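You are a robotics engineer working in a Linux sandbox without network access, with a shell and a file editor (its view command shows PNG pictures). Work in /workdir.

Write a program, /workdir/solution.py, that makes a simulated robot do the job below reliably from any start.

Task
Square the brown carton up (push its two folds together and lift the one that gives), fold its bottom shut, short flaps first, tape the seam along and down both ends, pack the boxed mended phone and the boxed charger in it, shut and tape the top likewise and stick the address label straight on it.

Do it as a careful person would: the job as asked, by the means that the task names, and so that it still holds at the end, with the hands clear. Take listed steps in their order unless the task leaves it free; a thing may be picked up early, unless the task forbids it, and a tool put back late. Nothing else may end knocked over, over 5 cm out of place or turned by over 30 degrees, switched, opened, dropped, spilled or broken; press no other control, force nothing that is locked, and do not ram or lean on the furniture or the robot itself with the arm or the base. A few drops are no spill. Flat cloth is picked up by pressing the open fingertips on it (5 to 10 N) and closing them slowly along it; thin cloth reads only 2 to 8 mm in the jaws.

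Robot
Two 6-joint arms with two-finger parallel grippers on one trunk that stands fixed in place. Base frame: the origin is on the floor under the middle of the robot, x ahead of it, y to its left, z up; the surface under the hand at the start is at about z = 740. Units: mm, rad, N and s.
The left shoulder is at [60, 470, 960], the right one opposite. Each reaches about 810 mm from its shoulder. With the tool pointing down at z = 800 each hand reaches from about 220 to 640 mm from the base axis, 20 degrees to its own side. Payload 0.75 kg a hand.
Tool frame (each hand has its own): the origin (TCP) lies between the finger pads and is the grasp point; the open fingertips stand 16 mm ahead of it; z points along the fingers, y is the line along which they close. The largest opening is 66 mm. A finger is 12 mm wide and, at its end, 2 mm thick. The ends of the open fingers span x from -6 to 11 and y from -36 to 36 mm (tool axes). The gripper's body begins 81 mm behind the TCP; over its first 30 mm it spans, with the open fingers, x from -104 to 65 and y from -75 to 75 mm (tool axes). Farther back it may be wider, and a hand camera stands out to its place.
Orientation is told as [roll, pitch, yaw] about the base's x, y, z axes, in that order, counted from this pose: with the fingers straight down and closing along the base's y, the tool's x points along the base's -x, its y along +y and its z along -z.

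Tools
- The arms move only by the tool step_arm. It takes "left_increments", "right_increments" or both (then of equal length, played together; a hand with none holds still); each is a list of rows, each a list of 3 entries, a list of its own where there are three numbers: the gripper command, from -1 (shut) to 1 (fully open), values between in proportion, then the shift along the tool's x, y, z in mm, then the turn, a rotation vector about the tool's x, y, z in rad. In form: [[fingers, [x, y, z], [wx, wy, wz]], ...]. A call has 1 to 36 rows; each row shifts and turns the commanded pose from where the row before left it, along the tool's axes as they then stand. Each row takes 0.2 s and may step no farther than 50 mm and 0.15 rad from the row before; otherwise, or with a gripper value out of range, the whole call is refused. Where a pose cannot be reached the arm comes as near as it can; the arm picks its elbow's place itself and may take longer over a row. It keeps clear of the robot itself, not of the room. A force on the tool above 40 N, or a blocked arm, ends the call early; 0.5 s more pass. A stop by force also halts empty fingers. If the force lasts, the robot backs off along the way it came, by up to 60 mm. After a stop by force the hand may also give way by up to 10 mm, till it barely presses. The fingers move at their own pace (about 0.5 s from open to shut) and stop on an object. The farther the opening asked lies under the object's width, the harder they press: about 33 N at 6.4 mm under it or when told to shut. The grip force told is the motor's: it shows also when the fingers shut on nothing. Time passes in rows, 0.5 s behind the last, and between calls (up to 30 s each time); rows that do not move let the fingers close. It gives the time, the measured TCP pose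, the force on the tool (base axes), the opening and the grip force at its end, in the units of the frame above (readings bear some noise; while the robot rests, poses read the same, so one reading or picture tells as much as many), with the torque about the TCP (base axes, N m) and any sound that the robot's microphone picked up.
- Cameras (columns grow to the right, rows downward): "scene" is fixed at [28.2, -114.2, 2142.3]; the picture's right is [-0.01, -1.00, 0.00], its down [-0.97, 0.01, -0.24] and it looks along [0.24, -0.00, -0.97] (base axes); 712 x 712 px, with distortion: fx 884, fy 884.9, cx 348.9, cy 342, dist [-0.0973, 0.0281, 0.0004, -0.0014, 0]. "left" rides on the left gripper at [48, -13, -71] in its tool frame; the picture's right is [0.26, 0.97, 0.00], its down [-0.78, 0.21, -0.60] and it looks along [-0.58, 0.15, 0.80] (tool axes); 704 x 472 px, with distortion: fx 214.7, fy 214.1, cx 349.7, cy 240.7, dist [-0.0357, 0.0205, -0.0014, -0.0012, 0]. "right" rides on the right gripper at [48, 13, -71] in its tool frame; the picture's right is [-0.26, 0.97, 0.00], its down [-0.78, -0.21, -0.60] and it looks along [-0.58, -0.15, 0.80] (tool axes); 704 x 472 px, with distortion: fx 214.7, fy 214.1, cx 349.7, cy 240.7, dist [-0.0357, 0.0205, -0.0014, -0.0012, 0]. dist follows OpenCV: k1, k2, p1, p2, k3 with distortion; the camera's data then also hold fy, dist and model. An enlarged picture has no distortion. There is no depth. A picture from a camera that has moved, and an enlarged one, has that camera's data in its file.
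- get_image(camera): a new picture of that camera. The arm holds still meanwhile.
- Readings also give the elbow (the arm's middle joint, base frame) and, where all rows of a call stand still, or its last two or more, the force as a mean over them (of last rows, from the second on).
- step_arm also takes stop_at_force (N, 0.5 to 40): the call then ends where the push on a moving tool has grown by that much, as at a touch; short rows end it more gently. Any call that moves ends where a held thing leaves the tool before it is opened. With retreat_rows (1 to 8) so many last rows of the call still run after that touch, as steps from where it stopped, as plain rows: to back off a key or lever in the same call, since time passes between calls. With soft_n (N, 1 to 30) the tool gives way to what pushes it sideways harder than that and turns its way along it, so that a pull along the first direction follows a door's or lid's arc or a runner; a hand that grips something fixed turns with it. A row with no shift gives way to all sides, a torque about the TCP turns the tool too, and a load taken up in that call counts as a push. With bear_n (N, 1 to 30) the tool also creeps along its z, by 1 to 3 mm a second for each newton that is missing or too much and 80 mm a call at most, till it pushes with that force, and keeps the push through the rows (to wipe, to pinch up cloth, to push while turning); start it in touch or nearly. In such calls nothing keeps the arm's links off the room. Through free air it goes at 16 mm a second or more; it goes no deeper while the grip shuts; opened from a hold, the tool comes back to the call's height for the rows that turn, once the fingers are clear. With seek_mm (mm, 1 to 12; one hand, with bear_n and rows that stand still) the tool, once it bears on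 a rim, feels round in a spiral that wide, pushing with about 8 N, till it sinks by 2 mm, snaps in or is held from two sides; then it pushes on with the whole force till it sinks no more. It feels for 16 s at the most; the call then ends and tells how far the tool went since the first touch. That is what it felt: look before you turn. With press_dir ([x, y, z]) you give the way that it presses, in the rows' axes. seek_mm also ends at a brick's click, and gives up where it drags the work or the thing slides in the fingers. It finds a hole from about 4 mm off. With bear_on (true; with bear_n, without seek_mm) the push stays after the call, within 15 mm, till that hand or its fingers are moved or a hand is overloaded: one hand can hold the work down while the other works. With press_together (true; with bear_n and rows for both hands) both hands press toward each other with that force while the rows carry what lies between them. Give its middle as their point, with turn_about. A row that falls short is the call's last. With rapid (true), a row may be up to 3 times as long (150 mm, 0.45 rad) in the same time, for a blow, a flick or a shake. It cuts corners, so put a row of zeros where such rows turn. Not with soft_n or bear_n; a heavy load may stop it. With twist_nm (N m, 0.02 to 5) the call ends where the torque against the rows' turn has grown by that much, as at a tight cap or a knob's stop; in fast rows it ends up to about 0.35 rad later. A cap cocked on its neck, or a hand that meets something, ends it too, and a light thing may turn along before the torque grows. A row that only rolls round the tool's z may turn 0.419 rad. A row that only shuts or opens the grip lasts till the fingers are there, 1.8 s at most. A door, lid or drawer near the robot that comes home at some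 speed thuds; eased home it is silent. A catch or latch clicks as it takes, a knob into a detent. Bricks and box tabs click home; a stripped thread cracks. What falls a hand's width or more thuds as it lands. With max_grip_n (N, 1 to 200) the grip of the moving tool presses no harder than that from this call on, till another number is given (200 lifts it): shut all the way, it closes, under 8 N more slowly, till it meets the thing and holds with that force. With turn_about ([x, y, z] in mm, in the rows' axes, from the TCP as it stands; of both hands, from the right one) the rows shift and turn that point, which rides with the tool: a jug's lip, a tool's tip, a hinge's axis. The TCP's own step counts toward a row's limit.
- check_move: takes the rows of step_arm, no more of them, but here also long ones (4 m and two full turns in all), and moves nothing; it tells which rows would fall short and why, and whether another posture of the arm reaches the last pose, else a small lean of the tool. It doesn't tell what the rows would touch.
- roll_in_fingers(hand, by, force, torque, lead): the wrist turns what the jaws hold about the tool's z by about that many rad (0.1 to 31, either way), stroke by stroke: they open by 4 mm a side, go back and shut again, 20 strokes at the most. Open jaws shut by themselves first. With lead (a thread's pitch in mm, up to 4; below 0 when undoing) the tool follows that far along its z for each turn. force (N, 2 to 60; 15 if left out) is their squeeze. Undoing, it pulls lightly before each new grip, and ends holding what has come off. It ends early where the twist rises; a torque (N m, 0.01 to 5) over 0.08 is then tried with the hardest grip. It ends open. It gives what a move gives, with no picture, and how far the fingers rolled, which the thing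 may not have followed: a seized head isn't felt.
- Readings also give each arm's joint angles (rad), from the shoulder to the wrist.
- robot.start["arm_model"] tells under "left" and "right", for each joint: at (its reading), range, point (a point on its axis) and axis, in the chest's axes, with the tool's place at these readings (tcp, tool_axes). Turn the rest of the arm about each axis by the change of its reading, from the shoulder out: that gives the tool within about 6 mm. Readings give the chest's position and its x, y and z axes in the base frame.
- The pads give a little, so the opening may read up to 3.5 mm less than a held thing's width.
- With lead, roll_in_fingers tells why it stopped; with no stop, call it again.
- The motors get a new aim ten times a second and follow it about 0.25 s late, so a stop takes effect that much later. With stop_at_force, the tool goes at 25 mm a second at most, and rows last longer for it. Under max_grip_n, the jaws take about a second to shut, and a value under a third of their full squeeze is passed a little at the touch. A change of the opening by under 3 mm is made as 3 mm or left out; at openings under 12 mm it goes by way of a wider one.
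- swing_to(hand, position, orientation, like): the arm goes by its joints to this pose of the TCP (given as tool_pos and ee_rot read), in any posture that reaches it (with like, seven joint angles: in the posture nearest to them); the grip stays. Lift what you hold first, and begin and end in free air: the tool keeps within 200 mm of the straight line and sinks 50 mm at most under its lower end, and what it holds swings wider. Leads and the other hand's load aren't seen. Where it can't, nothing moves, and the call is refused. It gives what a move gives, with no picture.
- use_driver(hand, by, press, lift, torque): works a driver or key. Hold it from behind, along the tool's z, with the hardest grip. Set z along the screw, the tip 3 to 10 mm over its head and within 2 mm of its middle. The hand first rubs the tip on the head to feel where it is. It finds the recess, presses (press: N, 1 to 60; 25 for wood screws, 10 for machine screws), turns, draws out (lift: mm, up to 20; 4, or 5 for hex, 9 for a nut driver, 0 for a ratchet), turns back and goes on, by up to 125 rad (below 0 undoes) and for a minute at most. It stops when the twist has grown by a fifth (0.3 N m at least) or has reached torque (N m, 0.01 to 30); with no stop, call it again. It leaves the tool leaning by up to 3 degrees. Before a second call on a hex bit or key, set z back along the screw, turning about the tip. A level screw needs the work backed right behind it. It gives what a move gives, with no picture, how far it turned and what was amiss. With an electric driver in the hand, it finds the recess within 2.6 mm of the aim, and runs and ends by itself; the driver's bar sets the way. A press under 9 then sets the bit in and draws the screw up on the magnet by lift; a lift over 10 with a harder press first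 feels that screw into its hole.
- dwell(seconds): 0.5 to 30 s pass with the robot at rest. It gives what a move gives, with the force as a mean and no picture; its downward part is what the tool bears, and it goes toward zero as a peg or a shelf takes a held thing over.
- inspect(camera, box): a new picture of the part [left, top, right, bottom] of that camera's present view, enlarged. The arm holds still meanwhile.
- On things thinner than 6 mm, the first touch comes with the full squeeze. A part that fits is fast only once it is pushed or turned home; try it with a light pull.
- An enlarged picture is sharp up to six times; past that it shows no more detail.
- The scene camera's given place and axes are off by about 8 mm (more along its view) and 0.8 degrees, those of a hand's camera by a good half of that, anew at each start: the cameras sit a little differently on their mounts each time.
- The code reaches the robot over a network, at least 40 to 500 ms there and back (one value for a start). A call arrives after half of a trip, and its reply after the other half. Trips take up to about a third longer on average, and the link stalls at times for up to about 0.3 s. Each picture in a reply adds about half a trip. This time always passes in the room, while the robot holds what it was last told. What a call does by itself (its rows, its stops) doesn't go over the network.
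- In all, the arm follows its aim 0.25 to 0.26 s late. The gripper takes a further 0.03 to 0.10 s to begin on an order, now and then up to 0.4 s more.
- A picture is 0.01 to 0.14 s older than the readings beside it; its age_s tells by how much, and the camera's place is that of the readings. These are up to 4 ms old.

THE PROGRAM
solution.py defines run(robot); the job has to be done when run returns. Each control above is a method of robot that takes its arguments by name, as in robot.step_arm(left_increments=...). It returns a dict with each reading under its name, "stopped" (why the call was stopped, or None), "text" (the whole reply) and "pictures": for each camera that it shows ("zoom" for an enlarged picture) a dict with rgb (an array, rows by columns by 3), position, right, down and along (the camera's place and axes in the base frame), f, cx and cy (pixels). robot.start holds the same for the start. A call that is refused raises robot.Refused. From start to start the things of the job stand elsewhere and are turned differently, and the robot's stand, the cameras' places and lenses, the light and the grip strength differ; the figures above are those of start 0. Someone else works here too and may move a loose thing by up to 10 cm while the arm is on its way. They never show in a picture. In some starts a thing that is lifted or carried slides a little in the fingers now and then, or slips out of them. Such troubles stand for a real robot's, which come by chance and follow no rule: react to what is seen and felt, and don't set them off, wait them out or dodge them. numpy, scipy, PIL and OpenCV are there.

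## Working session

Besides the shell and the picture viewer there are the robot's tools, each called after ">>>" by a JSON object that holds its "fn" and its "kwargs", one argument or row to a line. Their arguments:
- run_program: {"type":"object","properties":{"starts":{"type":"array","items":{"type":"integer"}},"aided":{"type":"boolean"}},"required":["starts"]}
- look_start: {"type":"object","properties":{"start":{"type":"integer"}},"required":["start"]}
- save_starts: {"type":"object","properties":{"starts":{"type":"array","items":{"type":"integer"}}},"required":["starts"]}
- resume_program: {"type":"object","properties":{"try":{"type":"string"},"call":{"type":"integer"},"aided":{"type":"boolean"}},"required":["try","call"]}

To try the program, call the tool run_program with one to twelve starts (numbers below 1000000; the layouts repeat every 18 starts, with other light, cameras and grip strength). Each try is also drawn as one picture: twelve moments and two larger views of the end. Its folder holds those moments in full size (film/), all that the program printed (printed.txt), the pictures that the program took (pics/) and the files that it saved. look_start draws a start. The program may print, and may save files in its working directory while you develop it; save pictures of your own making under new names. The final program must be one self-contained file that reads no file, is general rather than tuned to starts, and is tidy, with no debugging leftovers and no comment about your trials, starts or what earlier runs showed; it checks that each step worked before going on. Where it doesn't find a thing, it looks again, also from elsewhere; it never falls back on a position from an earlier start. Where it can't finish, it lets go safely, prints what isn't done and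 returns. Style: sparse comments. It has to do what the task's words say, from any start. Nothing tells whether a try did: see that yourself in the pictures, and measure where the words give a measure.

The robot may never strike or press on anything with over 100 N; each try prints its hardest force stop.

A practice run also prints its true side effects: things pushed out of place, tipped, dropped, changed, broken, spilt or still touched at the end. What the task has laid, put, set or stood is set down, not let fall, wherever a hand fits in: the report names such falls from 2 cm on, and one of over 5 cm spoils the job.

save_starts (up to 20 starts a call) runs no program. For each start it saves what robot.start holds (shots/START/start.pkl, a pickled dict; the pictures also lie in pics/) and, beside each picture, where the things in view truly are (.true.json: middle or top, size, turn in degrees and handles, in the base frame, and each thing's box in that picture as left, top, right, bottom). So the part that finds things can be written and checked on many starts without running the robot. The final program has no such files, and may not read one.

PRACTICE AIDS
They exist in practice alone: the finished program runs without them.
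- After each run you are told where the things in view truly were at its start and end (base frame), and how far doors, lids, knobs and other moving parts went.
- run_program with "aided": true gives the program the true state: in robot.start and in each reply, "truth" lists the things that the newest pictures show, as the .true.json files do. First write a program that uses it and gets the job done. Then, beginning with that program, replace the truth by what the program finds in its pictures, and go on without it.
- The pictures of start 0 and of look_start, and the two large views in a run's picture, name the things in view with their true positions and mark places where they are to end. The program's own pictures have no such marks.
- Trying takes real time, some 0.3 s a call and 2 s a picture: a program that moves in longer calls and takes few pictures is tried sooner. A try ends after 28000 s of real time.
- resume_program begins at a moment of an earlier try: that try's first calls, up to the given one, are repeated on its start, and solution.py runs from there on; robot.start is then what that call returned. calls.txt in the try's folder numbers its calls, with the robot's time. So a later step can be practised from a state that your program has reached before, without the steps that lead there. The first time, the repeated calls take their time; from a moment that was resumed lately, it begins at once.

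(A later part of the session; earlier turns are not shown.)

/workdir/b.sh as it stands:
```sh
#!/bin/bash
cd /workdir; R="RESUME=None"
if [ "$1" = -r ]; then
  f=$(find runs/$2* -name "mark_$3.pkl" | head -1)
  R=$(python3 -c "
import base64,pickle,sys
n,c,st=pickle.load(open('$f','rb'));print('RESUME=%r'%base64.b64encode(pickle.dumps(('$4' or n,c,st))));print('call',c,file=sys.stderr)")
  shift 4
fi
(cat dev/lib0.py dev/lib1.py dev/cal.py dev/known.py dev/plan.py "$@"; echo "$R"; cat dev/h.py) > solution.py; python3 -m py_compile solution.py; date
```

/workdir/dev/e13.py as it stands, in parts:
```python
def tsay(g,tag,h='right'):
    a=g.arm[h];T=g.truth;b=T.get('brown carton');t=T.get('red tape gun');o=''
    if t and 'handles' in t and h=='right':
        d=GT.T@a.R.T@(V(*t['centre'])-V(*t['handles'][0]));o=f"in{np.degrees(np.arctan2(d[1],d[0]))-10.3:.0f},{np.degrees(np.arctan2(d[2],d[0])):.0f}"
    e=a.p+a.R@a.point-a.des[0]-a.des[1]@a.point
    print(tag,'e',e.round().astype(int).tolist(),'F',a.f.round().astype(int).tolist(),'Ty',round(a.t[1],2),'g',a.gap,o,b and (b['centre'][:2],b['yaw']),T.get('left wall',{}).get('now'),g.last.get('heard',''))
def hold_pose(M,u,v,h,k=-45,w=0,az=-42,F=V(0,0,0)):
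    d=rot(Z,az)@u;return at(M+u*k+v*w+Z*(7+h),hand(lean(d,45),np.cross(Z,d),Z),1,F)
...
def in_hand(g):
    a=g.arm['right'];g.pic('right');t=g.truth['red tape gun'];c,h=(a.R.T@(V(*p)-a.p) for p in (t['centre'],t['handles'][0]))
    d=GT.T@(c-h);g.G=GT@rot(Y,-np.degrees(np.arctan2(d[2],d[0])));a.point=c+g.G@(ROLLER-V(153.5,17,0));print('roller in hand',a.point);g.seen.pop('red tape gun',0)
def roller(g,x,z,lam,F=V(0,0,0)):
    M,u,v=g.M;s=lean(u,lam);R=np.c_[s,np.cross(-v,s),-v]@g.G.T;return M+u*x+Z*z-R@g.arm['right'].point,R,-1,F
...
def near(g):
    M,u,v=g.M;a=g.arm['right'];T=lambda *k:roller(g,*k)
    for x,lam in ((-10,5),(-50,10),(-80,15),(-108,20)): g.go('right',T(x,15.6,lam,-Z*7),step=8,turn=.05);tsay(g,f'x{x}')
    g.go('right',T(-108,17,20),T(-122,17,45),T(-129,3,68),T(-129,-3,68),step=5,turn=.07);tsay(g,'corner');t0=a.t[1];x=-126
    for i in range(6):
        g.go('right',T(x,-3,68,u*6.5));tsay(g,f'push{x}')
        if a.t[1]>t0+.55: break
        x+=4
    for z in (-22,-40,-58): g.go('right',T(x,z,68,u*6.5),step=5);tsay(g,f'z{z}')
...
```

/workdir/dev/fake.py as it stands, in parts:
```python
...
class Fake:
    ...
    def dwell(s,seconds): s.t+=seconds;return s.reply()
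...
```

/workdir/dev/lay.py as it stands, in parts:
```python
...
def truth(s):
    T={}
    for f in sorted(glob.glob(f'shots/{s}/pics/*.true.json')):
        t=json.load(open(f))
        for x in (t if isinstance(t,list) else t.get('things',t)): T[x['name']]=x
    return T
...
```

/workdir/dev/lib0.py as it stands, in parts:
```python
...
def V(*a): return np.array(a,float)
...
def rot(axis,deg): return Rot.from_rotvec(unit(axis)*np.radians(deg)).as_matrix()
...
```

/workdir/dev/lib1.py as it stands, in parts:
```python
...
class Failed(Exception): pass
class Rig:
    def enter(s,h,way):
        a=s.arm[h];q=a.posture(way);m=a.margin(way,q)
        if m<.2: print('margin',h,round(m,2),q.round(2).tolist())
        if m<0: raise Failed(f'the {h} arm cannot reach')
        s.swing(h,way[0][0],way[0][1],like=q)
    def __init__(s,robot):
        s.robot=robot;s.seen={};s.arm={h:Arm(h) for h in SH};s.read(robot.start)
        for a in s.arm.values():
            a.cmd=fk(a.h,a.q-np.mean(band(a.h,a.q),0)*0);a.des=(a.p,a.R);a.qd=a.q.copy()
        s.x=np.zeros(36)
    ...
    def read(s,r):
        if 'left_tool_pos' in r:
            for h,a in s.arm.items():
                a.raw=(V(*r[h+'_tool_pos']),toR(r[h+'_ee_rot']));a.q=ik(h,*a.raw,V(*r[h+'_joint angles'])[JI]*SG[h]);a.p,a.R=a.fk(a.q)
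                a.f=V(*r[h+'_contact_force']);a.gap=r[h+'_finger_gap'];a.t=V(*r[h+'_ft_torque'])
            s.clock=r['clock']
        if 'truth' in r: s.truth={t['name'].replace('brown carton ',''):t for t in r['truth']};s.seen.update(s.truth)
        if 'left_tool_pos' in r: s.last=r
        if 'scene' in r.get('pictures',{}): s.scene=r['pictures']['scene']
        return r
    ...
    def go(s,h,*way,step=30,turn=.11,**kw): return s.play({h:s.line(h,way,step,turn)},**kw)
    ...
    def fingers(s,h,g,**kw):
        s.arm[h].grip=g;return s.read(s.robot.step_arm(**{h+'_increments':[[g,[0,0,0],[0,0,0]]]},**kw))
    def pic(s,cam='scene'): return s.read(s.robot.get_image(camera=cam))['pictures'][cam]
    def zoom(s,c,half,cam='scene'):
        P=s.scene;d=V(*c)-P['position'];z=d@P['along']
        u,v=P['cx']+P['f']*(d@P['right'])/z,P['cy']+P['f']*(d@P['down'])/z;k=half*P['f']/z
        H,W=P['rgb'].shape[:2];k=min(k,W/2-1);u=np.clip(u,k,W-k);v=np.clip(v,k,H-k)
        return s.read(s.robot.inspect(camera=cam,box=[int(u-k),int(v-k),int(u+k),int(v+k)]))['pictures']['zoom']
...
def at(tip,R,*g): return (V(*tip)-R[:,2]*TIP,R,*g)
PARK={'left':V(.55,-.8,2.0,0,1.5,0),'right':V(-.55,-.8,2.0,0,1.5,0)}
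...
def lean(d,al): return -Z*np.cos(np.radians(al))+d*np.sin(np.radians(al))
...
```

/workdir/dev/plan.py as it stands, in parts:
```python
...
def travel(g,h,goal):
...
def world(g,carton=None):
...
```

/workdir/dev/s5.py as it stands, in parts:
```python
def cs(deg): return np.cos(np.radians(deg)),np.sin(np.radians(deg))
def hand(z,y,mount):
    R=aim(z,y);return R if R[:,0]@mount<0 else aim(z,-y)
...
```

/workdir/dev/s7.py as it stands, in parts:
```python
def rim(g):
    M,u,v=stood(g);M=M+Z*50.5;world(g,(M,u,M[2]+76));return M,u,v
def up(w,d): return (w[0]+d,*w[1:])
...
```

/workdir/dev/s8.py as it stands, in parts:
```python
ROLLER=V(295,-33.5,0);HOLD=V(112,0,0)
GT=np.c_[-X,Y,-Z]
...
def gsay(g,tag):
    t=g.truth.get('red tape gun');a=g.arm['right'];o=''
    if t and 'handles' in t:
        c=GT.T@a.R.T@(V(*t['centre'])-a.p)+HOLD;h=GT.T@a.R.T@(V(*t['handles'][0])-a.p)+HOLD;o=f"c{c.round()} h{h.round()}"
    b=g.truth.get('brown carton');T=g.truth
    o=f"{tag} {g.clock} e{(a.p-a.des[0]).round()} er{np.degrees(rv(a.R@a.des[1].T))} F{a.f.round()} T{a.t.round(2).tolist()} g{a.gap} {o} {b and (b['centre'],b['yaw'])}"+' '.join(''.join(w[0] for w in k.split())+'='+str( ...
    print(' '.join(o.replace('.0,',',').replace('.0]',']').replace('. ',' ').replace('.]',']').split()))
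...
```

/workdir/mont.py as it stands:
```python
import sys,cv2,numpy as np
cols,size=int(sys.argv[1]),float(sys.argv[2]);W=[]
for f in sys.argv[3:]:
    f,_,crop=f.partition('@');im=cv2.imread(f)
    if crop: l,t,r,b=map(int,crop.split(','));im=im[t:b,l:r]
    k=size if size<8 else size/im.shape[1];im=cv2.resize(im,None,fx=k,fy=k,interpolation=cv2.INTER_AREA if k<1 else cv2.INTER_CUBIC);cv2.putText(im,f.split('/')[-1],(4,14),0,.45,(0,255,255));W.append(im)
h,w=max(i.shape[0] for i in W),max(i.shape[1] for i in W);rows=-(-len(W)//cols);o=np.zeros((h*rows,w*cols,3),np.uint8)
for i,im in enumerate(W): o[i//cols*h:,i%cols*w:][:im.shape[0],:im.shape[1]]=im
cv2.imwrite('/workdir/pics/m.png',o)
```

>>> {"fn": "resume_program", "kwargs": {
  "try": "048_start17",
  "call": 139,
  "aided": true
}}

```text
start 17: the program ran to its end; ended at 438 s after 70 calls; force stops 0; side effects: ship gun is still touched; picture: runs/049_start17/film.png
truly, at the start (base frame, mm): brown carton middle [435.0, -138.0, 742.0], turned -92.0 degrees; boxed mended phone middle [252.0, 91.0, 765.0], turned -98.0 degrees; brown carton inside top [390.0, -136.0, 818.0], turned -92.0 degrees; boxed charger middle [347.0, 77.0, 755.0], turned 167.0 degrees; address label middle [523.0, 110.0, 815.0], turned -62.0 degrees; brown carton back wall middle [430.0, -288.0, 751.0], turned to 178.0 degrees (shut 90.0, open 0.0); brown carton back bottom flap middle [341.0, -285.0, 751.0], turned to 0.0 degrees (shut 90.0, open 0.0); brown carton back top flap middle [518.0, -291.0, 751.0], turned to 0.0 degrees (shut 90.0, open 0.0); brown carton front bottom flap middle [346.0, -135.0, 742.0], turned to 0.0 degrees (shut 90.0, open 0.0); brown carton left wall middle [436.0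, -103.0, 748.0], turned to 2.0 degrees (shut 90.0, open 0.0); brown carton left bottom flap middle [351.0, -100.0, 748.0], turned to 0.0 degrees (shut 90.0, open 0.0); brown carton front top flap middle [523.0, -141.0, 742.0], turned to 0.0 degrees (shut 90.0, open 0.0); brown carton left top flap middle [521.0, -106.0, 748.0], turned to 0.0 degrees (shut 90.0, open 0.0); label feeder middle [546.0, 122.0, 777.0], turned -62.0 degrees; red tape gun middle [394.0, -521.0, 769.0], turned 10.0 degrees; leaflet middle [716.0, -282.0, 873.0], turned -97.0 degrees
truly, at the end (base frame, mm): brown carton middle [389.0, -233.0, 866.0], turned 3.0 degrees; boxed mended phone middle [273.0, 216.0, 765.0], turned 0.0 degrees; brown carton inside top [384.0, -157.0, 911.0], turned 3.0 degrees; boxed charger middle [401.0, 220.0, 755.0], turned 180.0 degrees; address label middle [524.0, 110.0, 815.0], turned -62.0 degrees; red tape gun middle [125.0, -158.0, 1062.0], turned -4.0 degrees; brown carton right wall middle [499.0, -150.0, 866.0], turned to 87.5 degrees (shut 90.0, open 0.0); brown carton right bottom flap middle [461.0, -151.0, 911.0], turned to 93.2 degrees (shut 90.0, open 0.0); label feeder middle [546.0, 122.0, 777.0], turned -62.0 degrees; brown carton back wall middle [386.0, -80.0, 866.0], turned to 92.5 degrees (shut 90.0, open 0.0); brown carton back bottom flap middle [388.0, -118.0, 917.0], turned to 90.4 degrees (shut 90.0, open 0.0); brown carton right top flap middle [499.0, -150.0, 782.0], turned to 0.0 degrees (shut 90.0, open 0.0); brown carton back top flap middle [386.0, -81.0, 778.0], turned to 1.5 degrees (shut 90.0, open 0.0); brown carton front bottom flap middle [387.0, -195.0, 917.0], turned to 90.3 degrees (shut 90.0, open 0.0); brown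 carton left bottom flap middle [314.0, -162.0, 911.0], turned to 93.1 degrees (shut 90.0, open 0.0); brown carton left wall middle [276.0, -163.0, 866.0], turned to 87.5 degrees (shut 90.0, open 0.0)
truly, parts that move: brown carton back wall turns from 90 (shut) to 0 (open) degrees: 178 at the start, 92.5 to 178 on the way, 92.5 at the end; brown carton back bottom flap turns from 90 (shut) to 0 (open) degrees: 0 at the start, 0 to 90.4 on the way, 90.4 at the end; brown carton back top flap turns from 90 (shut) to 0 (open) degrees: 0 at the start, 0 to 6.1 on the way, 1.5 at the end; brown carton front bottom flap turns from 90 (shut) to 0 (open) degrees: 0 at the start, 0 to 90.4 on the way, 90.3 at the end; brown carton left wall turns from 90 (shut) to 0 (open) degrees: 2 at the start, 2 to 87.5 on the way, 87.5 at the end; brown carton left bottom flap turns from 90 (shut) to 0 (open) degrees: 0 at the start, 0 to 93.2 on the way, 93.1 at the end; brown carton front top flap turns from 90 (shut) to 0 (open) degrees: 0 at the start, -0.6 to 1.8 on the way, 0.3 at the end; brown carton left top flap turns from 90 (shut) to 0 (open) degrees: 0 at the start, 0 to 1.2 on the way, 1.2 at the end
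 23.4 in9,1 ([374.0, -238.0], -1.0) 87.4 rip
z-2 e [7, -2, -3] F [5, 0, -8] Ty -0.82 g 23.4 in8,1 ([374.0, -237.0], -1.0) 87.4 rip
eased e [-1, -1, 0] F [-7, -1, -5] Ty 0.09 g 21.7 in2,1 ([374.0, -237.0], -1.0) 87.4 
top e [-4, 2, -1] F [3, 1, 4] Ty 0.2 g 21.7 in1,0 ([374.0, -237.0], -1.0) 87.4 rip
x80 e [0, 1, -1] F [8, 1, 3] Ty 0.11 g 21.7 in1,1 ([374.0, -237.0], -1.0) 87.4 rip
x55 e [1, 2, 0] F [7, 0, 3] Ty 0.11 g 21.7 in1,1 ([374.0, -237.0], -1.0) 87.4 rip
x30 e [1, 0, 0] F [8, 1, 3] Ty 0.05 g 21.7 in0,1 ([374.0, -237.0], -1.0) 87.4 rip
moved e [0, 1, -2] F [-1, 2, -3] Ty -0.06 g 66.0  ([374.0, -238.0], -1.0) 87.4 
moved e [1, 1, -2] F [-6, 7, -2] Ty -0.12 g 66.0  ([374.0, -238.0], -1.0) 87.4 
moved e [-1, 2, 2] F [6, -5, 20] Ty -0.21 g 66.0  ([374.0, -240.0], -1.0) 87.4 
x-10 e [-1, 0, 0] F [6, 0, 2] Ty 0.09 g 21.7 in1,1 ([374.0, -240.0], -1.0) 87.4 rip
x-50 e [0, 0, 0] F [6, 1, 2] Ty 0.01 g 21.7 in0,2 ([374.0, -240.0], -1.0) 87.4 rip
x-80 e [2, -1, 0] F [5, 1, 3] Ty -0.14 g 21.7 in1,2 ([374.0, -240.0], -1.0) 87.4 rip
x-108 e [3, -2, 0] F [6, 1, 3] Ty -0.23 g 21.7 in0,1 ([374.0, -240.0], -1.0) 87.4 rip
corner e [-3, 0, -3] F [-1, 0, 1] Ty 0.28 g 21.7 in0,0 ([374.0, -240.0], -1.0) 87.4 
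push-126 e [-2, 2, -2] F [-4, -5, -3] Ty 0.57 g 21.7 in-0,1 ([374.0, -240.0], -1.0) 87.4 rip
push-122 e [-5, 4, -1] F [-9, -3, -1] Ty 0.63 g 21.7 in-1,2 ([374.0, -240.0], -1.0) 87.4 
push-118 e [-7, 6, 1] F [-12, -4, 2] Ty 0.7 g 21.8 in-1,3 ([375.0, -239.0], -1.0) 87.4 
push-114 e [-7, 7, 1] F [-12, -2, 2] Ty 0.69 g 21.8 in-1,3 ([378.0, -238.0], 0.0) 87.4 
push-110 e [-8, 9, 2] F [-14, -4, 3] Ty 0.64 g 21.8 in-2,3 ([382.0, -237.0], 1.0) 87.5 
push-106 e [-10, 10, 3] F [-16, -4, 4] Ty 0.6 g 21.8 in-2,4 ([383.0, -237.0], 1.0) 87.5 
z-22 e [-10, 13, 15] F [-18, 0, 11] Ty -0.06 g 21.7 in-0,5 ([391.0, -234.0], 2.0) 87.5 
z-40 e [-7, 4, -2] F [-7, 2, 4] Ty 0.52 g 21.8 in-1,4 ([395.0, -233.0], 3.0) 87.5 rip
z-58 e [-7, 2, -4] F [-7, 1, 3] Ty 0.68 g 21.7 in-1,4 ([395.0, -233.0], 3.0) 87.5 
lam55 e [3, 3, 3] F [0, 0, -12] Ty 0.29 g 21.7 in-1,4 ([395.0, -233.0], 3.0) 87.5 
lam45 e [3, 1, 3] F [0, 1, -9] Ty 0.22 g 21.7 in-1,4 ([395.0, -233.0], 3.0) 87.5 
lam40 e [3, 2, 5] F [0, 0, -10] Ty 0.22 g 21.7 in-1,4 ([395.0, -233.0], 3.0) 87.5 
lam35 e [3, 0, 4] F [-1, 1, -9] Ty 0.23 g 21.7 in-1,5 ([395.0, -233.0], 3.0) 87.5 
lam30 e [2, 3, 2] F [-5, -2, -2] Ty 0.18 g 21.7 in-1,4 ([395.0, -233.0], 3.0) 87.5 
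away e [-2, 3, 3] F [1, 2, -8] Ty 0.24 g 21.7 in-1,4 ([395.0, -233.0], 3.0) 87.5
```

```bash
cd /workdir && head -6 runs/049_start17/printed.txt | cut -c1-150; python3 mont.py 2 640 $(ls runs/049_start17/pics/*zoom.png | tail -1) $(ls runs/049_start17/pics/*left.png | tail -1)
```

```text
roller in hand [-182.7  -31.8   -4.4]
free e [-1, 0, -1] F [8, 1, -6] Ty 0.06 g 21.7 in0,1 ([374.0, -238.0], -1.0) 87.4 
push e [7, -1, -1] F [12, 1, -5] Ty -0.72 g 21.8 in1,1 ([374.0, -238.0], -1.0) 87.4 
x102 e [9, -1, -2] F [13, 1, -6] Ty -0.77 g 22.6 in5,1 ([374.0, -238.0], -1.0) 87.4 
x90 e [9, -2, -2] F [13, 0, -6] Ty -0.83 g 23.4 in8,1 ([374.0, -238.0], -1.0) 87.4 
z-40 e [8, -3, -4] F [6, 0, -10] Ty -0.88 g 23.4 in8,1 ([374.0, -238.0], -1.0) 87.4 rip
```

View /workdir/pics/m.png

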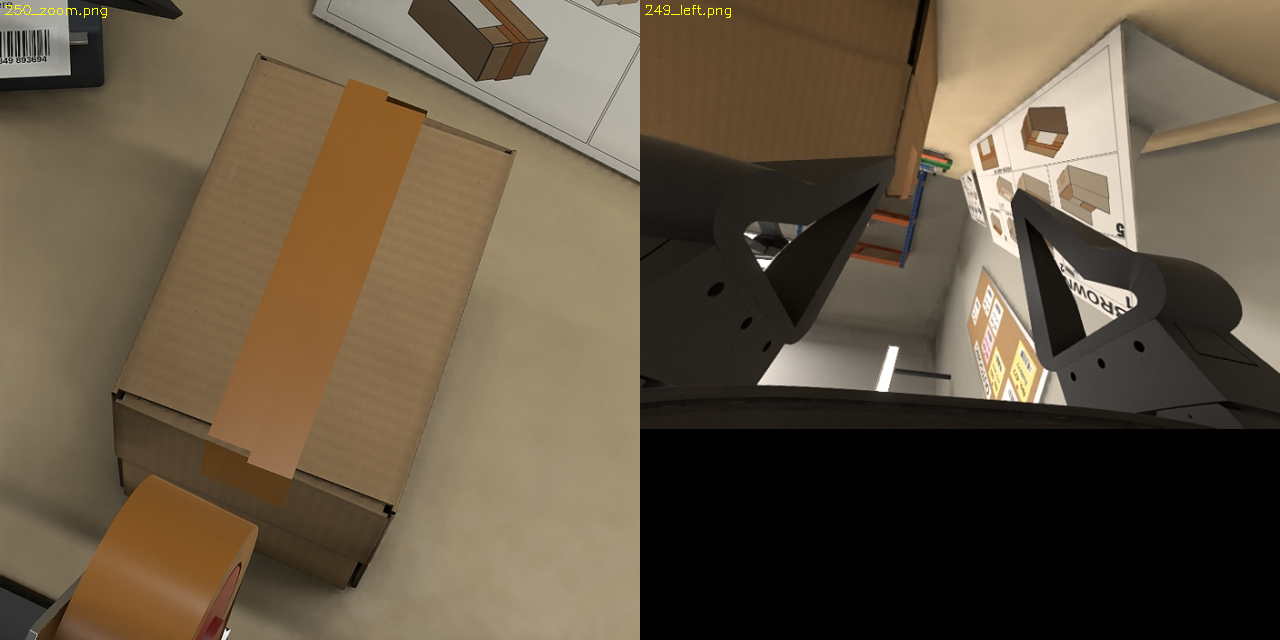

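```bash
cd /workdir
python3 - <<'E'
s=open('dev/e13.py').read()
a=s.index("    g.go('right',T(-108,17,20)")
s=s[:a]+'''    g.go('right',T(-108,17,20),T(-122,17,45),T(-131,3,68),T(-131,-6,68),step=5,turn=.07);tsay(g,'corner');t0=a.t[1];x=-129
    for i in range(4):
        g.go('right',T(x,-6,68,u*6.5));tsay(g,f'push{x}')
        if a.t[1]>t0+.22: break
        x+=3
    for z in (-24,-42,-60,-78): g.go('right',T(x,z,68,u*6.5),step=5);tsay(g,f'z{z}')
    g.wall=x
def cut(g):
    M,u,v=g.M;T=lambda *k:roller(g,*k)
    for lam in (55,45,40,35,30,25):
        g.go('right',T(g.wall-max(0,35-lam)*.4,-78,lam,u*5),turn=.05);tsay(g,f'lam{lam}')
        if 'snap' in g.last.get('heard',''): break
    g.go('right',T(-150,-60,40),T(-170,30,40),step=10);tsay(g,'away')
    g.go('left',hold_pose(M,u,v,40,-20,54,-85),step=10);g.zoom(M-u*20,170)
def back(g):
    M,u,v=rim(g);world(g,(M,u,M[2]+5));in_hand(g);a=g.arm['right'];travel(g,'left',PARK['left'])
    def held(w):
        Q=w[1]@GT;R=Q@g.G.T;return w[0]+Q@(ROLLER-HOLD)-R@a.point,R
    W=[held(w) for w in g.gunway[::-1]];g.enter('right',W);g.go('right',*W[1:4],step=15);gsay(g,'low');a.weight=2.5
    g.go('right',*W[4:],step=12);gsay(g,'down');a.weight=0;a.load=None;g.fingers('right',1);g.go('right',up(W[-1],Z*90));g.pic();print(g.truth['red tape gun'])
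    world(g,(M,u,M[2]+5));travel(g,'right',PARK['right'])
def label_pose(g,s,h=0,pitch=20,grip=1):
    t=g.label;d=rot(Z,t['yaw']+90)@X;c,sn=cs(pitch);return at(V(*t['centre'])+d*(s-57)+Z*h,hand(d*c-Z*sn,Z,Y),grip)
def look(g):
    M,u,v=rim(g);world(g,(M,u,M[2]+5));g.label=g.truth['address label'];print(g.label,g.truth['label feeder']);g.zoom(g.label['centre'],100)
    g.fingers('left',1);g.enter('left',[label_pose(g,-30,50,40)]);g.pic('left')
STEPS=[near,cut,back,look,more]
'''
open('dev/e13.py','w').write(s)
E
./b.sh -r 049 near near dev/s1.py dev/s3.py dev/s4.py dev/s5.py dev/s7.py dev/s8.py dev/e13.py
python3 dev/fake.py "tsay=gsay=lambda *a:0
g.robot.truth.append(dict(name='red tape gun',centre=[394,-521,769],yaw=10,size=[307,126,58]))
def in_hand(g): g.seen.pop('red tape gun',0)" near cut back look | cut -c1-400
```

```text
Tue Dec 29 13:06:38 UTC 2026
== near cpu0 39s [l gun -13@0] [r joints 10@25] [r platform 30@26] [r gun -4@4]
== cut cpu0 19s [l gun -14@12] [r joints 11@0] [r gun 19@6]
{'name': 'red tape gun', 'centre': [394, -521, 769], 'yaw': 10, 'size': [307, 126, 58]}
== back cpu1 45s [l gun 28@1] [r table 13@18] [r gun 17@8]
{'name': 'address label', 'centre': [524.0, 110.0, 815.0], 'size': [76.0, 114.0, 0.0], 'yaw': -62.0, 'tilt': 0, 'foot_top_z': [814.0, 816.0]} {'name': 'label feeder', 'centre': [546.0, 122.0, 777.0], 'size': [120.0, 118.0, 75.0], 'yaw': -62.0, 'tilt': 0, 'foot_top_z': [740.0, 815.0]}
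== look cpu0 14s [l q4 1@3]call 165
```

>>> {"fn": "resume_program", "kwargs": {
  "try": "049_start17",
  "call": 165,
  "aided": true
}}

```text
start 17: the program crashed; ended at 489 s after 71 calls; force stops 0; side effects: none; picture: runs/050_start17/film.png
truly, at the start (base frame, mm): brown carton middle [435.0, -138.0, 742.0], turned -92.0 degrees; boxed mended phone middle [252.0, 91.0, 765.0], turned -98.0 degrees; brown carton inside top [390.0, -136.0, 818.0], turned -92.0 degrees; boxed charger middle [347.0, 77.0, 755.0], turned 167.0 degrees; address label middle [523.0, 110.0, 815.0], turned -62.0 degrees; brown carton back wall middle [430.0, -288.0, 751.0], turned to 178.0 degrees (shut 90.0, open 0.0); brown carton back bottom flap middle [341.0, -285.0, 751.0], turned to 0.0 degrees (shut 90.0, open 0.0); brown carton back top flap middle [518.0, -291.0, 751.0], turned to 0.0 degrees (shut 90.0, open 0.0); brown carton front bottom flap middle [346.0, -135.0, 742.0], turned to 0.0 degrees (shut 90.0, open 0.0); brown carton left wall middle [436.0, -103.0, 748.0], turned to 2.0 degrees (shut 90.0, open 0.0); brown carton left bottom flap middle [351.0, -100.0, 748.0], turned to 0.0 degrees (shut 90.0, open 0.0); brown carton front top flap middle [523.0, -141.0, 742.0], turned to 0.0 degrees (shut 90.0, open 0.0); brown carton left top flap middle [521.0, -106.0, 748.0], turned to 0.0 degrees (shut 90.0, open 0.0); label feeder middle [546.0, 122.0, 777.0], turned -62.0 degrees; red tape gun middle [394.0, -521.0, 769.0], turned 10.0 degrees; leaflet middle [716.0, -282.0, 873.0], turned -97.0 degrees
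truly, at the end (base frame, mm): brown carton middle [383.0, -234.0, 866.0], turned 1.0 degrees; boxed mended phone middle [273.0, 216.0, 765.0], turned 0.0 degrees; brown carton inside top [382.0, -158.0, 911.0], turned 1.0 degrees; boxed charger middle [401.0, 220.0, 755.0], turned 180.0 degrees; address label middle [524.0, 110.0, 815.0], turned -62.0 degrees; orange press pad middle [315.0, -704.0, 767.0], turned -90.0 degrees; red dust blower middle [450.0, 555.0, 800.0], turned -90.0 degrees; press pad rest middle [315.0, -704.0, 752.0], turned -90.0 degrees; red tape gun middle [396.0, -519.0, 769.0], turned 10.0 degrees
truly, parts that move: brown carton back wall turns from 90 (shut) to 0 (open) degrees: 178 at the start, 92.4 to 178 on the way, 92.4 at the end; brown carton back bottom flap turns from 90 (shut) to 0 (open) degrees: 0 at the start, 0 to 90.4 on the way, 90.4 at the end; brown carton back top flap turns from 90 (shut) to 0 (open) degrees: 0 at the start, 0 to 1.9 on the way, 1.9 at the end; brown carton front bottom flap turns from 90 (shut) to 0 (open) degrees: 0 at the start, 0 to 90.4 on the way, 90.3 at the end; brown carton left wall turns from 90 (shut) to 0 (open) degrees: 2 at the start, 2 to 87.6 on the way, 87.6 at the end; brown carton left bottom flap turns from 90 (shut) to 0 (open) degrees: 0 at the start, 0 to 93.2 on the way, 93.1 at the end; brown carton front top flap turns from 90 (shut) to 0 (open) degrees: 0 at the start, -0.2 to 1.8 on the way, 0.2 at the end; brown carton left top flap turns from 90 (shut) to 0 (open) degrees: 0 at the start, 0 to 1.2 on the way, 1.2 at the end
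h-126 e [-2, 2, -1] F [-7, -3, -1] Ty 0.48 g 21.7 in0,1 ([374.0, -240.0], -1.0) 87.4 
push-123 e [-4, 5, 0] F [-10, -4, 1] Ty 0.61 g 21.7 in-0,2 ([374.0, -240.0], -1.0) 87.4 rip
z-24 e [-3, 1, -3] F [-6, 1, 4] Ty 0.56 g 21.7 in-1,2 ([374.0, -240.0], -1.0) 87.4 rip
z-42 e [-3, 0, -4] F [-7, 3, 3] Ty 0.64 g 21.7 in-1,3 ([374.0, -240.0], -1.0) 87.5 rip
z-60 e [-3, -2, -4] F [-8, 0, 4] Ty 0.61 g 21.7 in-0,3 ([374.0, -240.0], -1.0) 87.5 
z-78 e [-2, 1, -1] F [-6, -3, 3] Ty 0.57 g 21.8 in-1,3 ([374.0, -240.0], -1.0) 87.5 
lam55 e [-1, 1, -1] F [-3, 0, -13] Ty 0.54 g 21.8 in-2,4 ([374.0, -240.0], -1.0) 87.5 
lam45 e [-4, 4, 3] F [-6, 1, -10] Ty 0.52 g 21.8 in-1,4 ([374.0, -240.0], -1.0) 87.5 
lam40 e [-7, 6, 5] F [-10, 1, -6] Ty 0.73 g 21.8 in-1,5 ([376.0, -239.0], 0.0) 87.5 
lam35 e [-9, 8, 8] F [-11, 0, -4] Ty 0.79 g 21.8 in-2,5 ([379.0, -238.0], 0.0) 87.5 
lam30 e [-9, 9, 10] F [-13, 0, -1] Ty 0.8 g 22.0 in-2,5 ([383.0, -237.0], 1.0) 87.5 
lam25 e [-12, 13, 13] F [-20, -1, 10] Ty 0.72 g 22.1 in-2,7 ([383.0, -236.0], 1.0) 87.5 
away e [-3, 2, 3] F [3, 1, -9] Ty 0.27 g 22.1 in-3,4 ([384.0, -237.0], 1.0) 87.6 snap
roller in hand [-184.7  -35.2  -15.2]
low 476.4 e[-1 -1 -2] er[-0.5 1.1 -0.2] F[-4 3 -2] T[0.02, 0.29, -0.06] g21.7 c[158 18 6] h[65 2 -3] ([383, -234, 866], 1.0)fbf=90.3
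down 480.5 e[-1 0 0] er[-0.1 0.3 0.4] F[ 0 -1 17] T[0.22, 0.43, 0.06] g21.8 c[159 16 5] h[66 -1 -3] ([383, -234, 866], 1.0)
{'name': 'red tape gun', 'centre': [396.0, -519.0, 769.0], 'size': [307.0, 125.0, 58.0], 'yaw': 10.0, 'tilt': 0, 'foot_top_z': [740.0, 798.0], 'handles': [[307.0, -553.0, 769.0]]}
Traceback (most recent call last):
  File "solution.py", line 709, in run
    for f in todo: mark(f.__name__);f(g)
                                    ~^^^
  File "solution.py", line 684, in look
    M,u,v=rim(g);world(g,(M,u,M[2]+5));g.label=g.truth['address label'];print(g.label,g.truth['label feeder']);g.zoom(g.label['centre'],100)
          ~~~^^^
  File "solution.py", line 548, in rim
    M,u,v=stood(g);M=M+Z*50.5;world(g,(M,u,M[2]+76));return M,u,v
          ~~~~~^^^
  File "solution.py", line 488, in stood
    g.pic();t=g.truth;n=[k for k in t if k.endswith('wall')][0]
                        ~~~~~~~~~~~~~~~~~~~~~~~~~~~~~~~~~~~~^^^
IndexError: list index out of range
```

```bash
cd /workdir
python3 - <<'E'
s=open('dev/lib1.py').read()
s=s.replace("        if 'truth' in r:","        if r.get('heard'): s.heard+=r['heard']+' '\n        if 'truth' in r:").replace("class Rig:\n","class Rig:\n    heard=''\n")
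open('dev/lib1.py','w').write(s)
s=open('dev/e13.py').read()
s=s.replace("g.last.get('heard',''))\n","g.heard);g.heard=''\n").replace("(-24,-42,-60,-78)","(-24,-42,-50,-58)").replace("*.4,-78,lam,u*5),turn=.05);tsay(g,f'lam{lam}')\n        if 'snap' in g.last.get('heard',''): break","*.4,-58,lam,u*4),turn=.05);cut='snap' in g.heard;tsay(g,f'lam{lam}')\n        if cut: break")
s=s.replace("M,u,v=rim(g);world(g,(M,u,M[2]+5));g.label=g.truth['address label'];print(g.label,g.truth['label feeder']);","g.pic();g.label=g.seen['address label'];")
open('dev/e13.py','w').write(s)
E
./b.sh -r 049 near near dev/s1.py dev/s3.py dev/s4.py dev/s5.py dev/s7.py dev/s8.py dev/e13.py
```

```text
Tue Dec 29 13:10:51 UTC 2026call 165
```

>>> {"fn": "resume_program", "kwargs": {
  "try": "049_start17",
  "call": 165,
  "aided": true
}}

```text
start 17: the program ran to its end; ended at 498 s after 76 calls; force stops 0; side effects: none; picture: runs/051_start17/film.png
truly, at the start (base frame, mm): brown carton middle [435.0, -138.0, 742.0], turned -92.0 degrees; boxed mended phone middle [252.0, 91.0, 765.0], turned -98.0 degrees; brown carton inside top [390.0, -136.0, 818.0], turned -92.0 degrees; boxed charger middle [347.0, 77.0, 755.0], turned 167.0 degrees; address label middle [523.0, 110.0, 815.0], turned -62.0 degrees; brown carton back wall middle [430.0, -288.0, 751.0], turned to 178.0 degrees (shut 90.0, open 0.0); brown carton back bottom flap middle [341.0, -285.0, 751.0], turned to 0.0 degrees (shut 90.0, open 0.0); brown carton back top flap middle [518.0, -291.0, 751.0], turned to 0.0 degrees (shut 90.0, open 0.0); brown carton front bottom flap middle [346.0, -135.0, 742.0], turned to 0.0 degrees (shut 90.0, open 0.0); brown carton left wall middle [436.0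, -103.0, 748.0], turned to 2.0 degrees (shut 90.0, open 0.0); brown carton left bottom flap middle [351.0, -100.0, 748.0], turned to 0.0 degrees (shut 90.0, open 0.0); brown carton front top flap middle [523.0, -141.0, 742.0], turned to 0.0 degrees (shut 90.0, open 0.0); brown carton left top flap middle [521.0, -106.0, 748.0], turned to 0.0 degrees (shut 90.0, open 0.0); label feeder middle [546.0, 122.0, 777.0], turned -62.0 degrees; red tape gun middle [394.0, -521.0, 769.0], turned 10.0 degrees; leaflet middle [716.0, -282.0, 873.0], turned -97.0 degrees
truly, at the end (base frame, mm): brown carton middle [377.0, -239.0, 866.0], turned 0.0 degrees; boxed mended phone middle [273.0, 216.0, 765.0], turned 0.0 degrees; brown carton inside top [377.0, -163.0, 911.0], turned 0.0 degrees; boxed charger middle [401.0, 220.0, 755.0], turned 180.0 degrees; address label middle [524.0, 110.0, 815.0], turned -62.0 degrees; label feeder middle [546.0, 122.0, 777.0], turned -62.0 degrees; brown carton back wall middle [384.0, -86.0, 866.0], turned to 92.5 degrees (shut 90.0, open 0.0); brown carton back bottom flap middle [384.0, -124.0, 917.0], turned to 90.4 degrees (shut 90.0, open 0.0); brown carton right bottom flap middle [454.0, -161.0, 911.0], turned to 93.2 degrees (shut 90.0, open 0.0); brown carton right wall middle [492.0, -163.0, 866.0], turned to 87.5 degrees (shut 90.0, open 0.0); brown carton left bottom flap middle [307.0, -164.0, 911.0], turned to 93.1 degrees (shut 90.0, open 0.0); brown carton front bottom flap middle [377.0, -201.0, 917.0], turned to 90.3 degrees (shut 90.0, open 0.0); brown carton left wall middle [269.0, -162.0, 866.0], turned to 87.5 degrees (shut 90.0, open 0.0); brown carton left top flap middle [269.0, -162.0, 782.0], turned to 1.2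 degrees (shut 90.0, open 0.0); brown carton front top flap middle [377.0, -239.0, 778.0], turned to 0.7 degrees (shut 90.0, open 0.0); grey caddy middle [391.0, 390.0, 764.0], turned -90.0 degrees
truly, parts that move: brown carton back wall turns from 90 (shut) to 0 (open) degrees: 178 at the start, 92.5 to 178 on the way, 92.5 at the end; brown carton back bottom flap turns from 90 (shut) to 0 (open) degrees: 0 at the start, 0 to 90.4 on the way, 90.4 at the end; brown carton back top flap turns from 90 (shut) to 0 (open) degrees: 0 at the start, 0 to 3.2 on the way, 1.4 at the end; brown carton front bottom flap turns from 90 (shut) to 0 (open) degrees: 0 at the start, 0 to 90.4 on the way, 90.3 at the end; brown carton left wall turns from 90 (shut) to 0 (open) degrees: 2 at the start, 2 to 87.5 on the way, 87.5 at the end; brown carton left bottom flap turns from 90 (shut) to 0 (open) degrees: 0 at the start, 0 to 93.2 on the way, 93.1 at the end; brown carton front top flap turns from 90 (shut) to 0 (open) degrees: 0 at the start, 0 to 1.8 on the way, 0.7 at the end; brown carton left top flap turns from 90 (shut) to 0 (open) degrees: 0 at the start, 0 to 1.2 on the way, 1.2 at the end
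x-10 e [0, 0, 0] F [6, 1, 3] Ty 0.06 g 21.7 in0,1 ([374.0, -240.0], -1.0) 87.4 rip rip 
x-50 e [2, -1, 0] F [6, 1, 3] Ty -0.01 g 21.7 in1,1 ([374.0, -240.0], -1.0) 87.4 rip rip 
x-80 e [2, -1, 0] F [6, 2, 3] Ty -0.1 g 21.7 in0,1 ([374.0, -240.0], -1.0) 87.4 rip 
x-108 e [3, -1, 0] F [5, 2, 2] Ty -0.26 g 21.7 in1,1 ([374.0, -240.0], -1.0) 87.4 rip rip 
corner e [-3, 1, -4] F [0, 0, 0] Ty 0.33 g 21.7 in1,1 ([374.0, -240.0], -1.0) 87.4 
push-129 e [0, 1, -1] F [-4, -5, -2] Ty 0.41 g 21.7 in0,1 ([374.0, -240.0], -1.0) 87.4 
push-126 e [-2, 2, -1] F [-8, -2, -2] Ty 0.47 g 21.7 in-1,2 ([374.0, -240.0], -1.0) 87.4 rip 
push-123 e [-4, 4, 0] F [-9, -3, 0] Ty 0.5 g 21.7 in-1,2 ([374.0, -240.0], -1.0) 87.4 
push-120 e [-6, 5, 0] F [-11, -3, 0] Ty 0.64 g 21.7 in-0,3 ([375.0, -239.0], 0.0) 87.4 
z-24 e [-5, 1, -4] F [-8, 2, 3] Ty 0.68 g 21.7 in-1,3 ([375.0, -239.0], 0.0) 87.5 rip 
z-42 e [-3, 0, -4] F [-4, 0, 3] Ty 0.61 g 21.7 in-1,3 ([377.0, -240.0], 0.0) 87.5 rip 
z-50 e [-3, 0, -3] F [-5, 2, 3] Ty 0.54 g 21.7 in-1,3 ([377.0, -240.0], 0.0) 87.5 
z-58 e [-3, -2, -4] F [-6, -1, 3] Ty 0.55 g 21.7 in-1,3 ([377.0, -240.0], 0.0) 87.5 
lam55 e [-2, 1, 0] F [-2, 1, -12] Ty 0.5 g 21.8 in-2,3 ([377.0, -240.0], 0.0) 87.5 
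lam45 e [-1, 1, 2] F [-2, 2, -10] Ty 0.45 g 21.8 in-1,3 ([377.0, -240.0], 0.0) 87.5 
lam40 e [-2, 1, 2] F [-1, 2, -11] Ty 0.5 g 21.8 in-1,3 ([377.0, -240.0], 0.0) 87.5 snap 
away e [-1, 0, 3] F [2, 1, -9] Ty 0.25 g 21.8 in-1,3 ([377.0, -240.0], 0.0) 87.5 
roller in hand [-184.2  -34.2  -12.2]
low 472.5 e[-0 0 -1] er[-0.4 1.2 -0.1] F[-6 2 -2] T[0.13, 0.33, 0.02] g21.7 c[160 18 4] h[66 2 -0] ([377, -239, 866], 0.0)fbf=90.3
down 476.4 e[-1 1 -1] er[ 0.2 0 -0.1] F[-0 -0 18] T[-0.3, 0.27, 0.03] g21.7 c[161 16 5] h[67 -0 -1] ([377, -239, 866], 0.0)fbf=90.3 lw=87.5
{'name': 'red tape gun', 'centre': [399.0, -520.0, 769.0], 'size': [307.0, 125.0, 58.0], 'yaw': 10.0, 'tilt': 0, 'foot_top_z': [740.0, 798.0], 'handles': [[309.0, -552.0, 769.0]]}
```

```bash
cd /workdir; ls runs/051*/pics/*png | tail -9 | tr '\n' ' '; python3 mont.py 3 430 $(ls runs/051*/pics/*zoom.png) $(ls runs/051*/pics/*left.png | tail -1)@150,0,600,450
```

```text
runs/051_start17/pics/207_scene.png runs/051_start17/pics/208_scene.png runs/051_start17/pics/247_zoom.png runs/051_start17/pics/248_scene.png runs/051_start17/pics/249_right.png runs/051_start17/pics/277_scene.png runs/051_start17/pics/280_scene.png runs/051_start17/pics/281_zoom.png runs/051_start17/pics/287_left.png 
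```

View /workdir/pics/m.png

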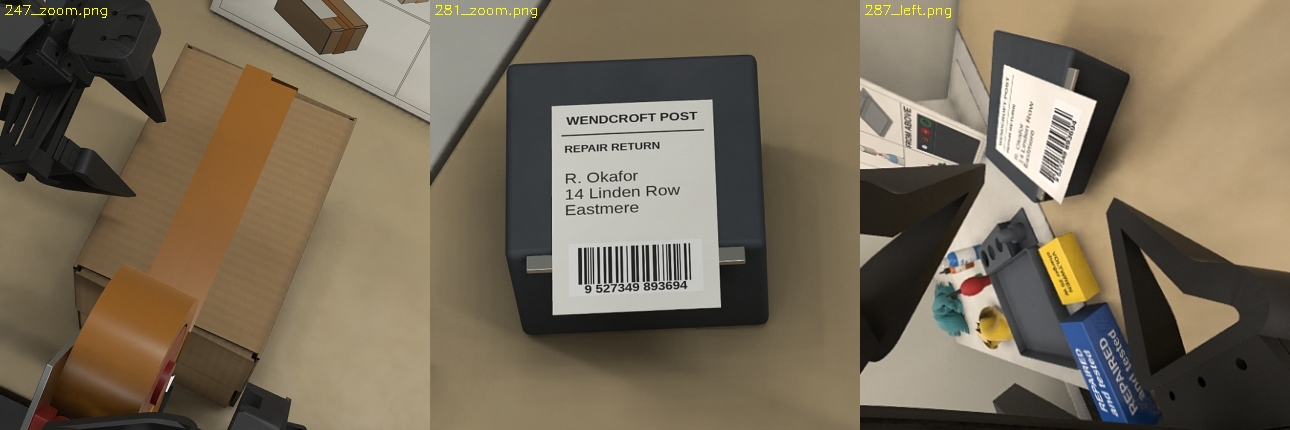

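```bash
cd /workdir && cat > dev/e15.py <<'E'
def lsay(g,tag):
    g.pic('left');t=g.truth.get('address label');a=g.arm['left'];o=''
    if t: o=f"{t['centre']} y{t['yaw']} t{t['tilt']} z{t['foot_top_z']} in{a.R.T@(V(*t['centre'])-a.p)}"
    print(tag,'e',(a.p-a.des[0]).round(),'F',a.f.round(),'g',a.gap,o,g.heard);g.heard=''
def peel(g):
    L=lambda *a,**k:label_pose(g,*a,**k)
    g.go('left',L(-25,10,18,0),L(-15,0,15,0),step=15);g.go('left',L(15,-.5,15,0),step=8);lsay(g,'at');g.fingers('left',-1,max_grip_n=20);lsay(g,'shut')
    g.go('left',L(12,10,15,-1),step=4);lsay(g,'up10');g.go('left',L(0,30,15,-1),step=5);lsay(g,'up30');g.go('left',L(-20,70,15,-1),step=8);lsay(g,'up70');g.zoom(g.label['centre'],130)
    g.go('left',L(-20,160,15,-1));lsay(g,'up160')
def lay(g):
    M,u,v=rim(g);world(g,(M,u,M[2]+5));d=rot(Z,-70)@X;g.M=M
    def L(s,h,pitch=24,grip=-1): c,sn=cs(pitch);return at(M+d*(s-57)+Z*(3.6+h),hand(d*c-Z*sn,Z,np.cross(Z,d)),grip)
    g.enter('left',[L(15,70),L(15,10)]);lsay(g,'over')
    for h in (45,25,12,5): g.go('left',L(15,h),step=6);lsay(g,f'h{h}')
    g.zoom(M,130);g.L=L
def stick(g):
    M=g.M;d=rot(Z,-70)@X
    def L(s,h,pitch=24,grip=-1): c,sn=cs(pitch);return at(M+d*(s-57)+Z*(3.6+h),hand(d*c-Z*sn,Z,np.cross(Z,d)),grip)
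    def P(s,h,F=0): return at(M+d*s+Z*(6+h),hand(lean(-d,25),np.cross(Z,d),Z),.3,-Z*F)
    g.enter('right',[P(40,50),P(40,0)]);g.go('right',P(40,5),P(40,0,8),step=8);lsay(g,'pressed')
    g.go('left',L(15,8,24,-.6));dwell(g,1);lsay(g,'open');g.go('left',L(-20,16,24,-.6),step=5);lsay(g,'back');g.go('left',L(-60,60,24,-.6));lsay(g,'away');g.zoom(M,130)
    g.go('right',P(-45,0,8),step=6);g.go('right',P(-45,40),P(100,100));lsay(g,'wiped');g.zoom(M,130)
def lay2(g): lay(g);del g.L
STEPS=[peel,lay2,stick,more]
E
./b.sh -r 051 more peel dev/s1.py dev/s3.py dev/s4.py dev/s5.py dev/s7.py dev/s8.py dev/e13.py dev/e15.py
python3 dev/fake.py "lsay=lambda *a:0" peel lay2 stick | cut -c1-400
```

```text
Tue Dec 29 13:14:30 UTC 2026
== peel cpu0 11s [l joints 7@0] [l feeder 13@1]
== lay2 cpu0 16s [l q4 1@2]
== stick cpu0 22s [l q4 12@3]call 241
```

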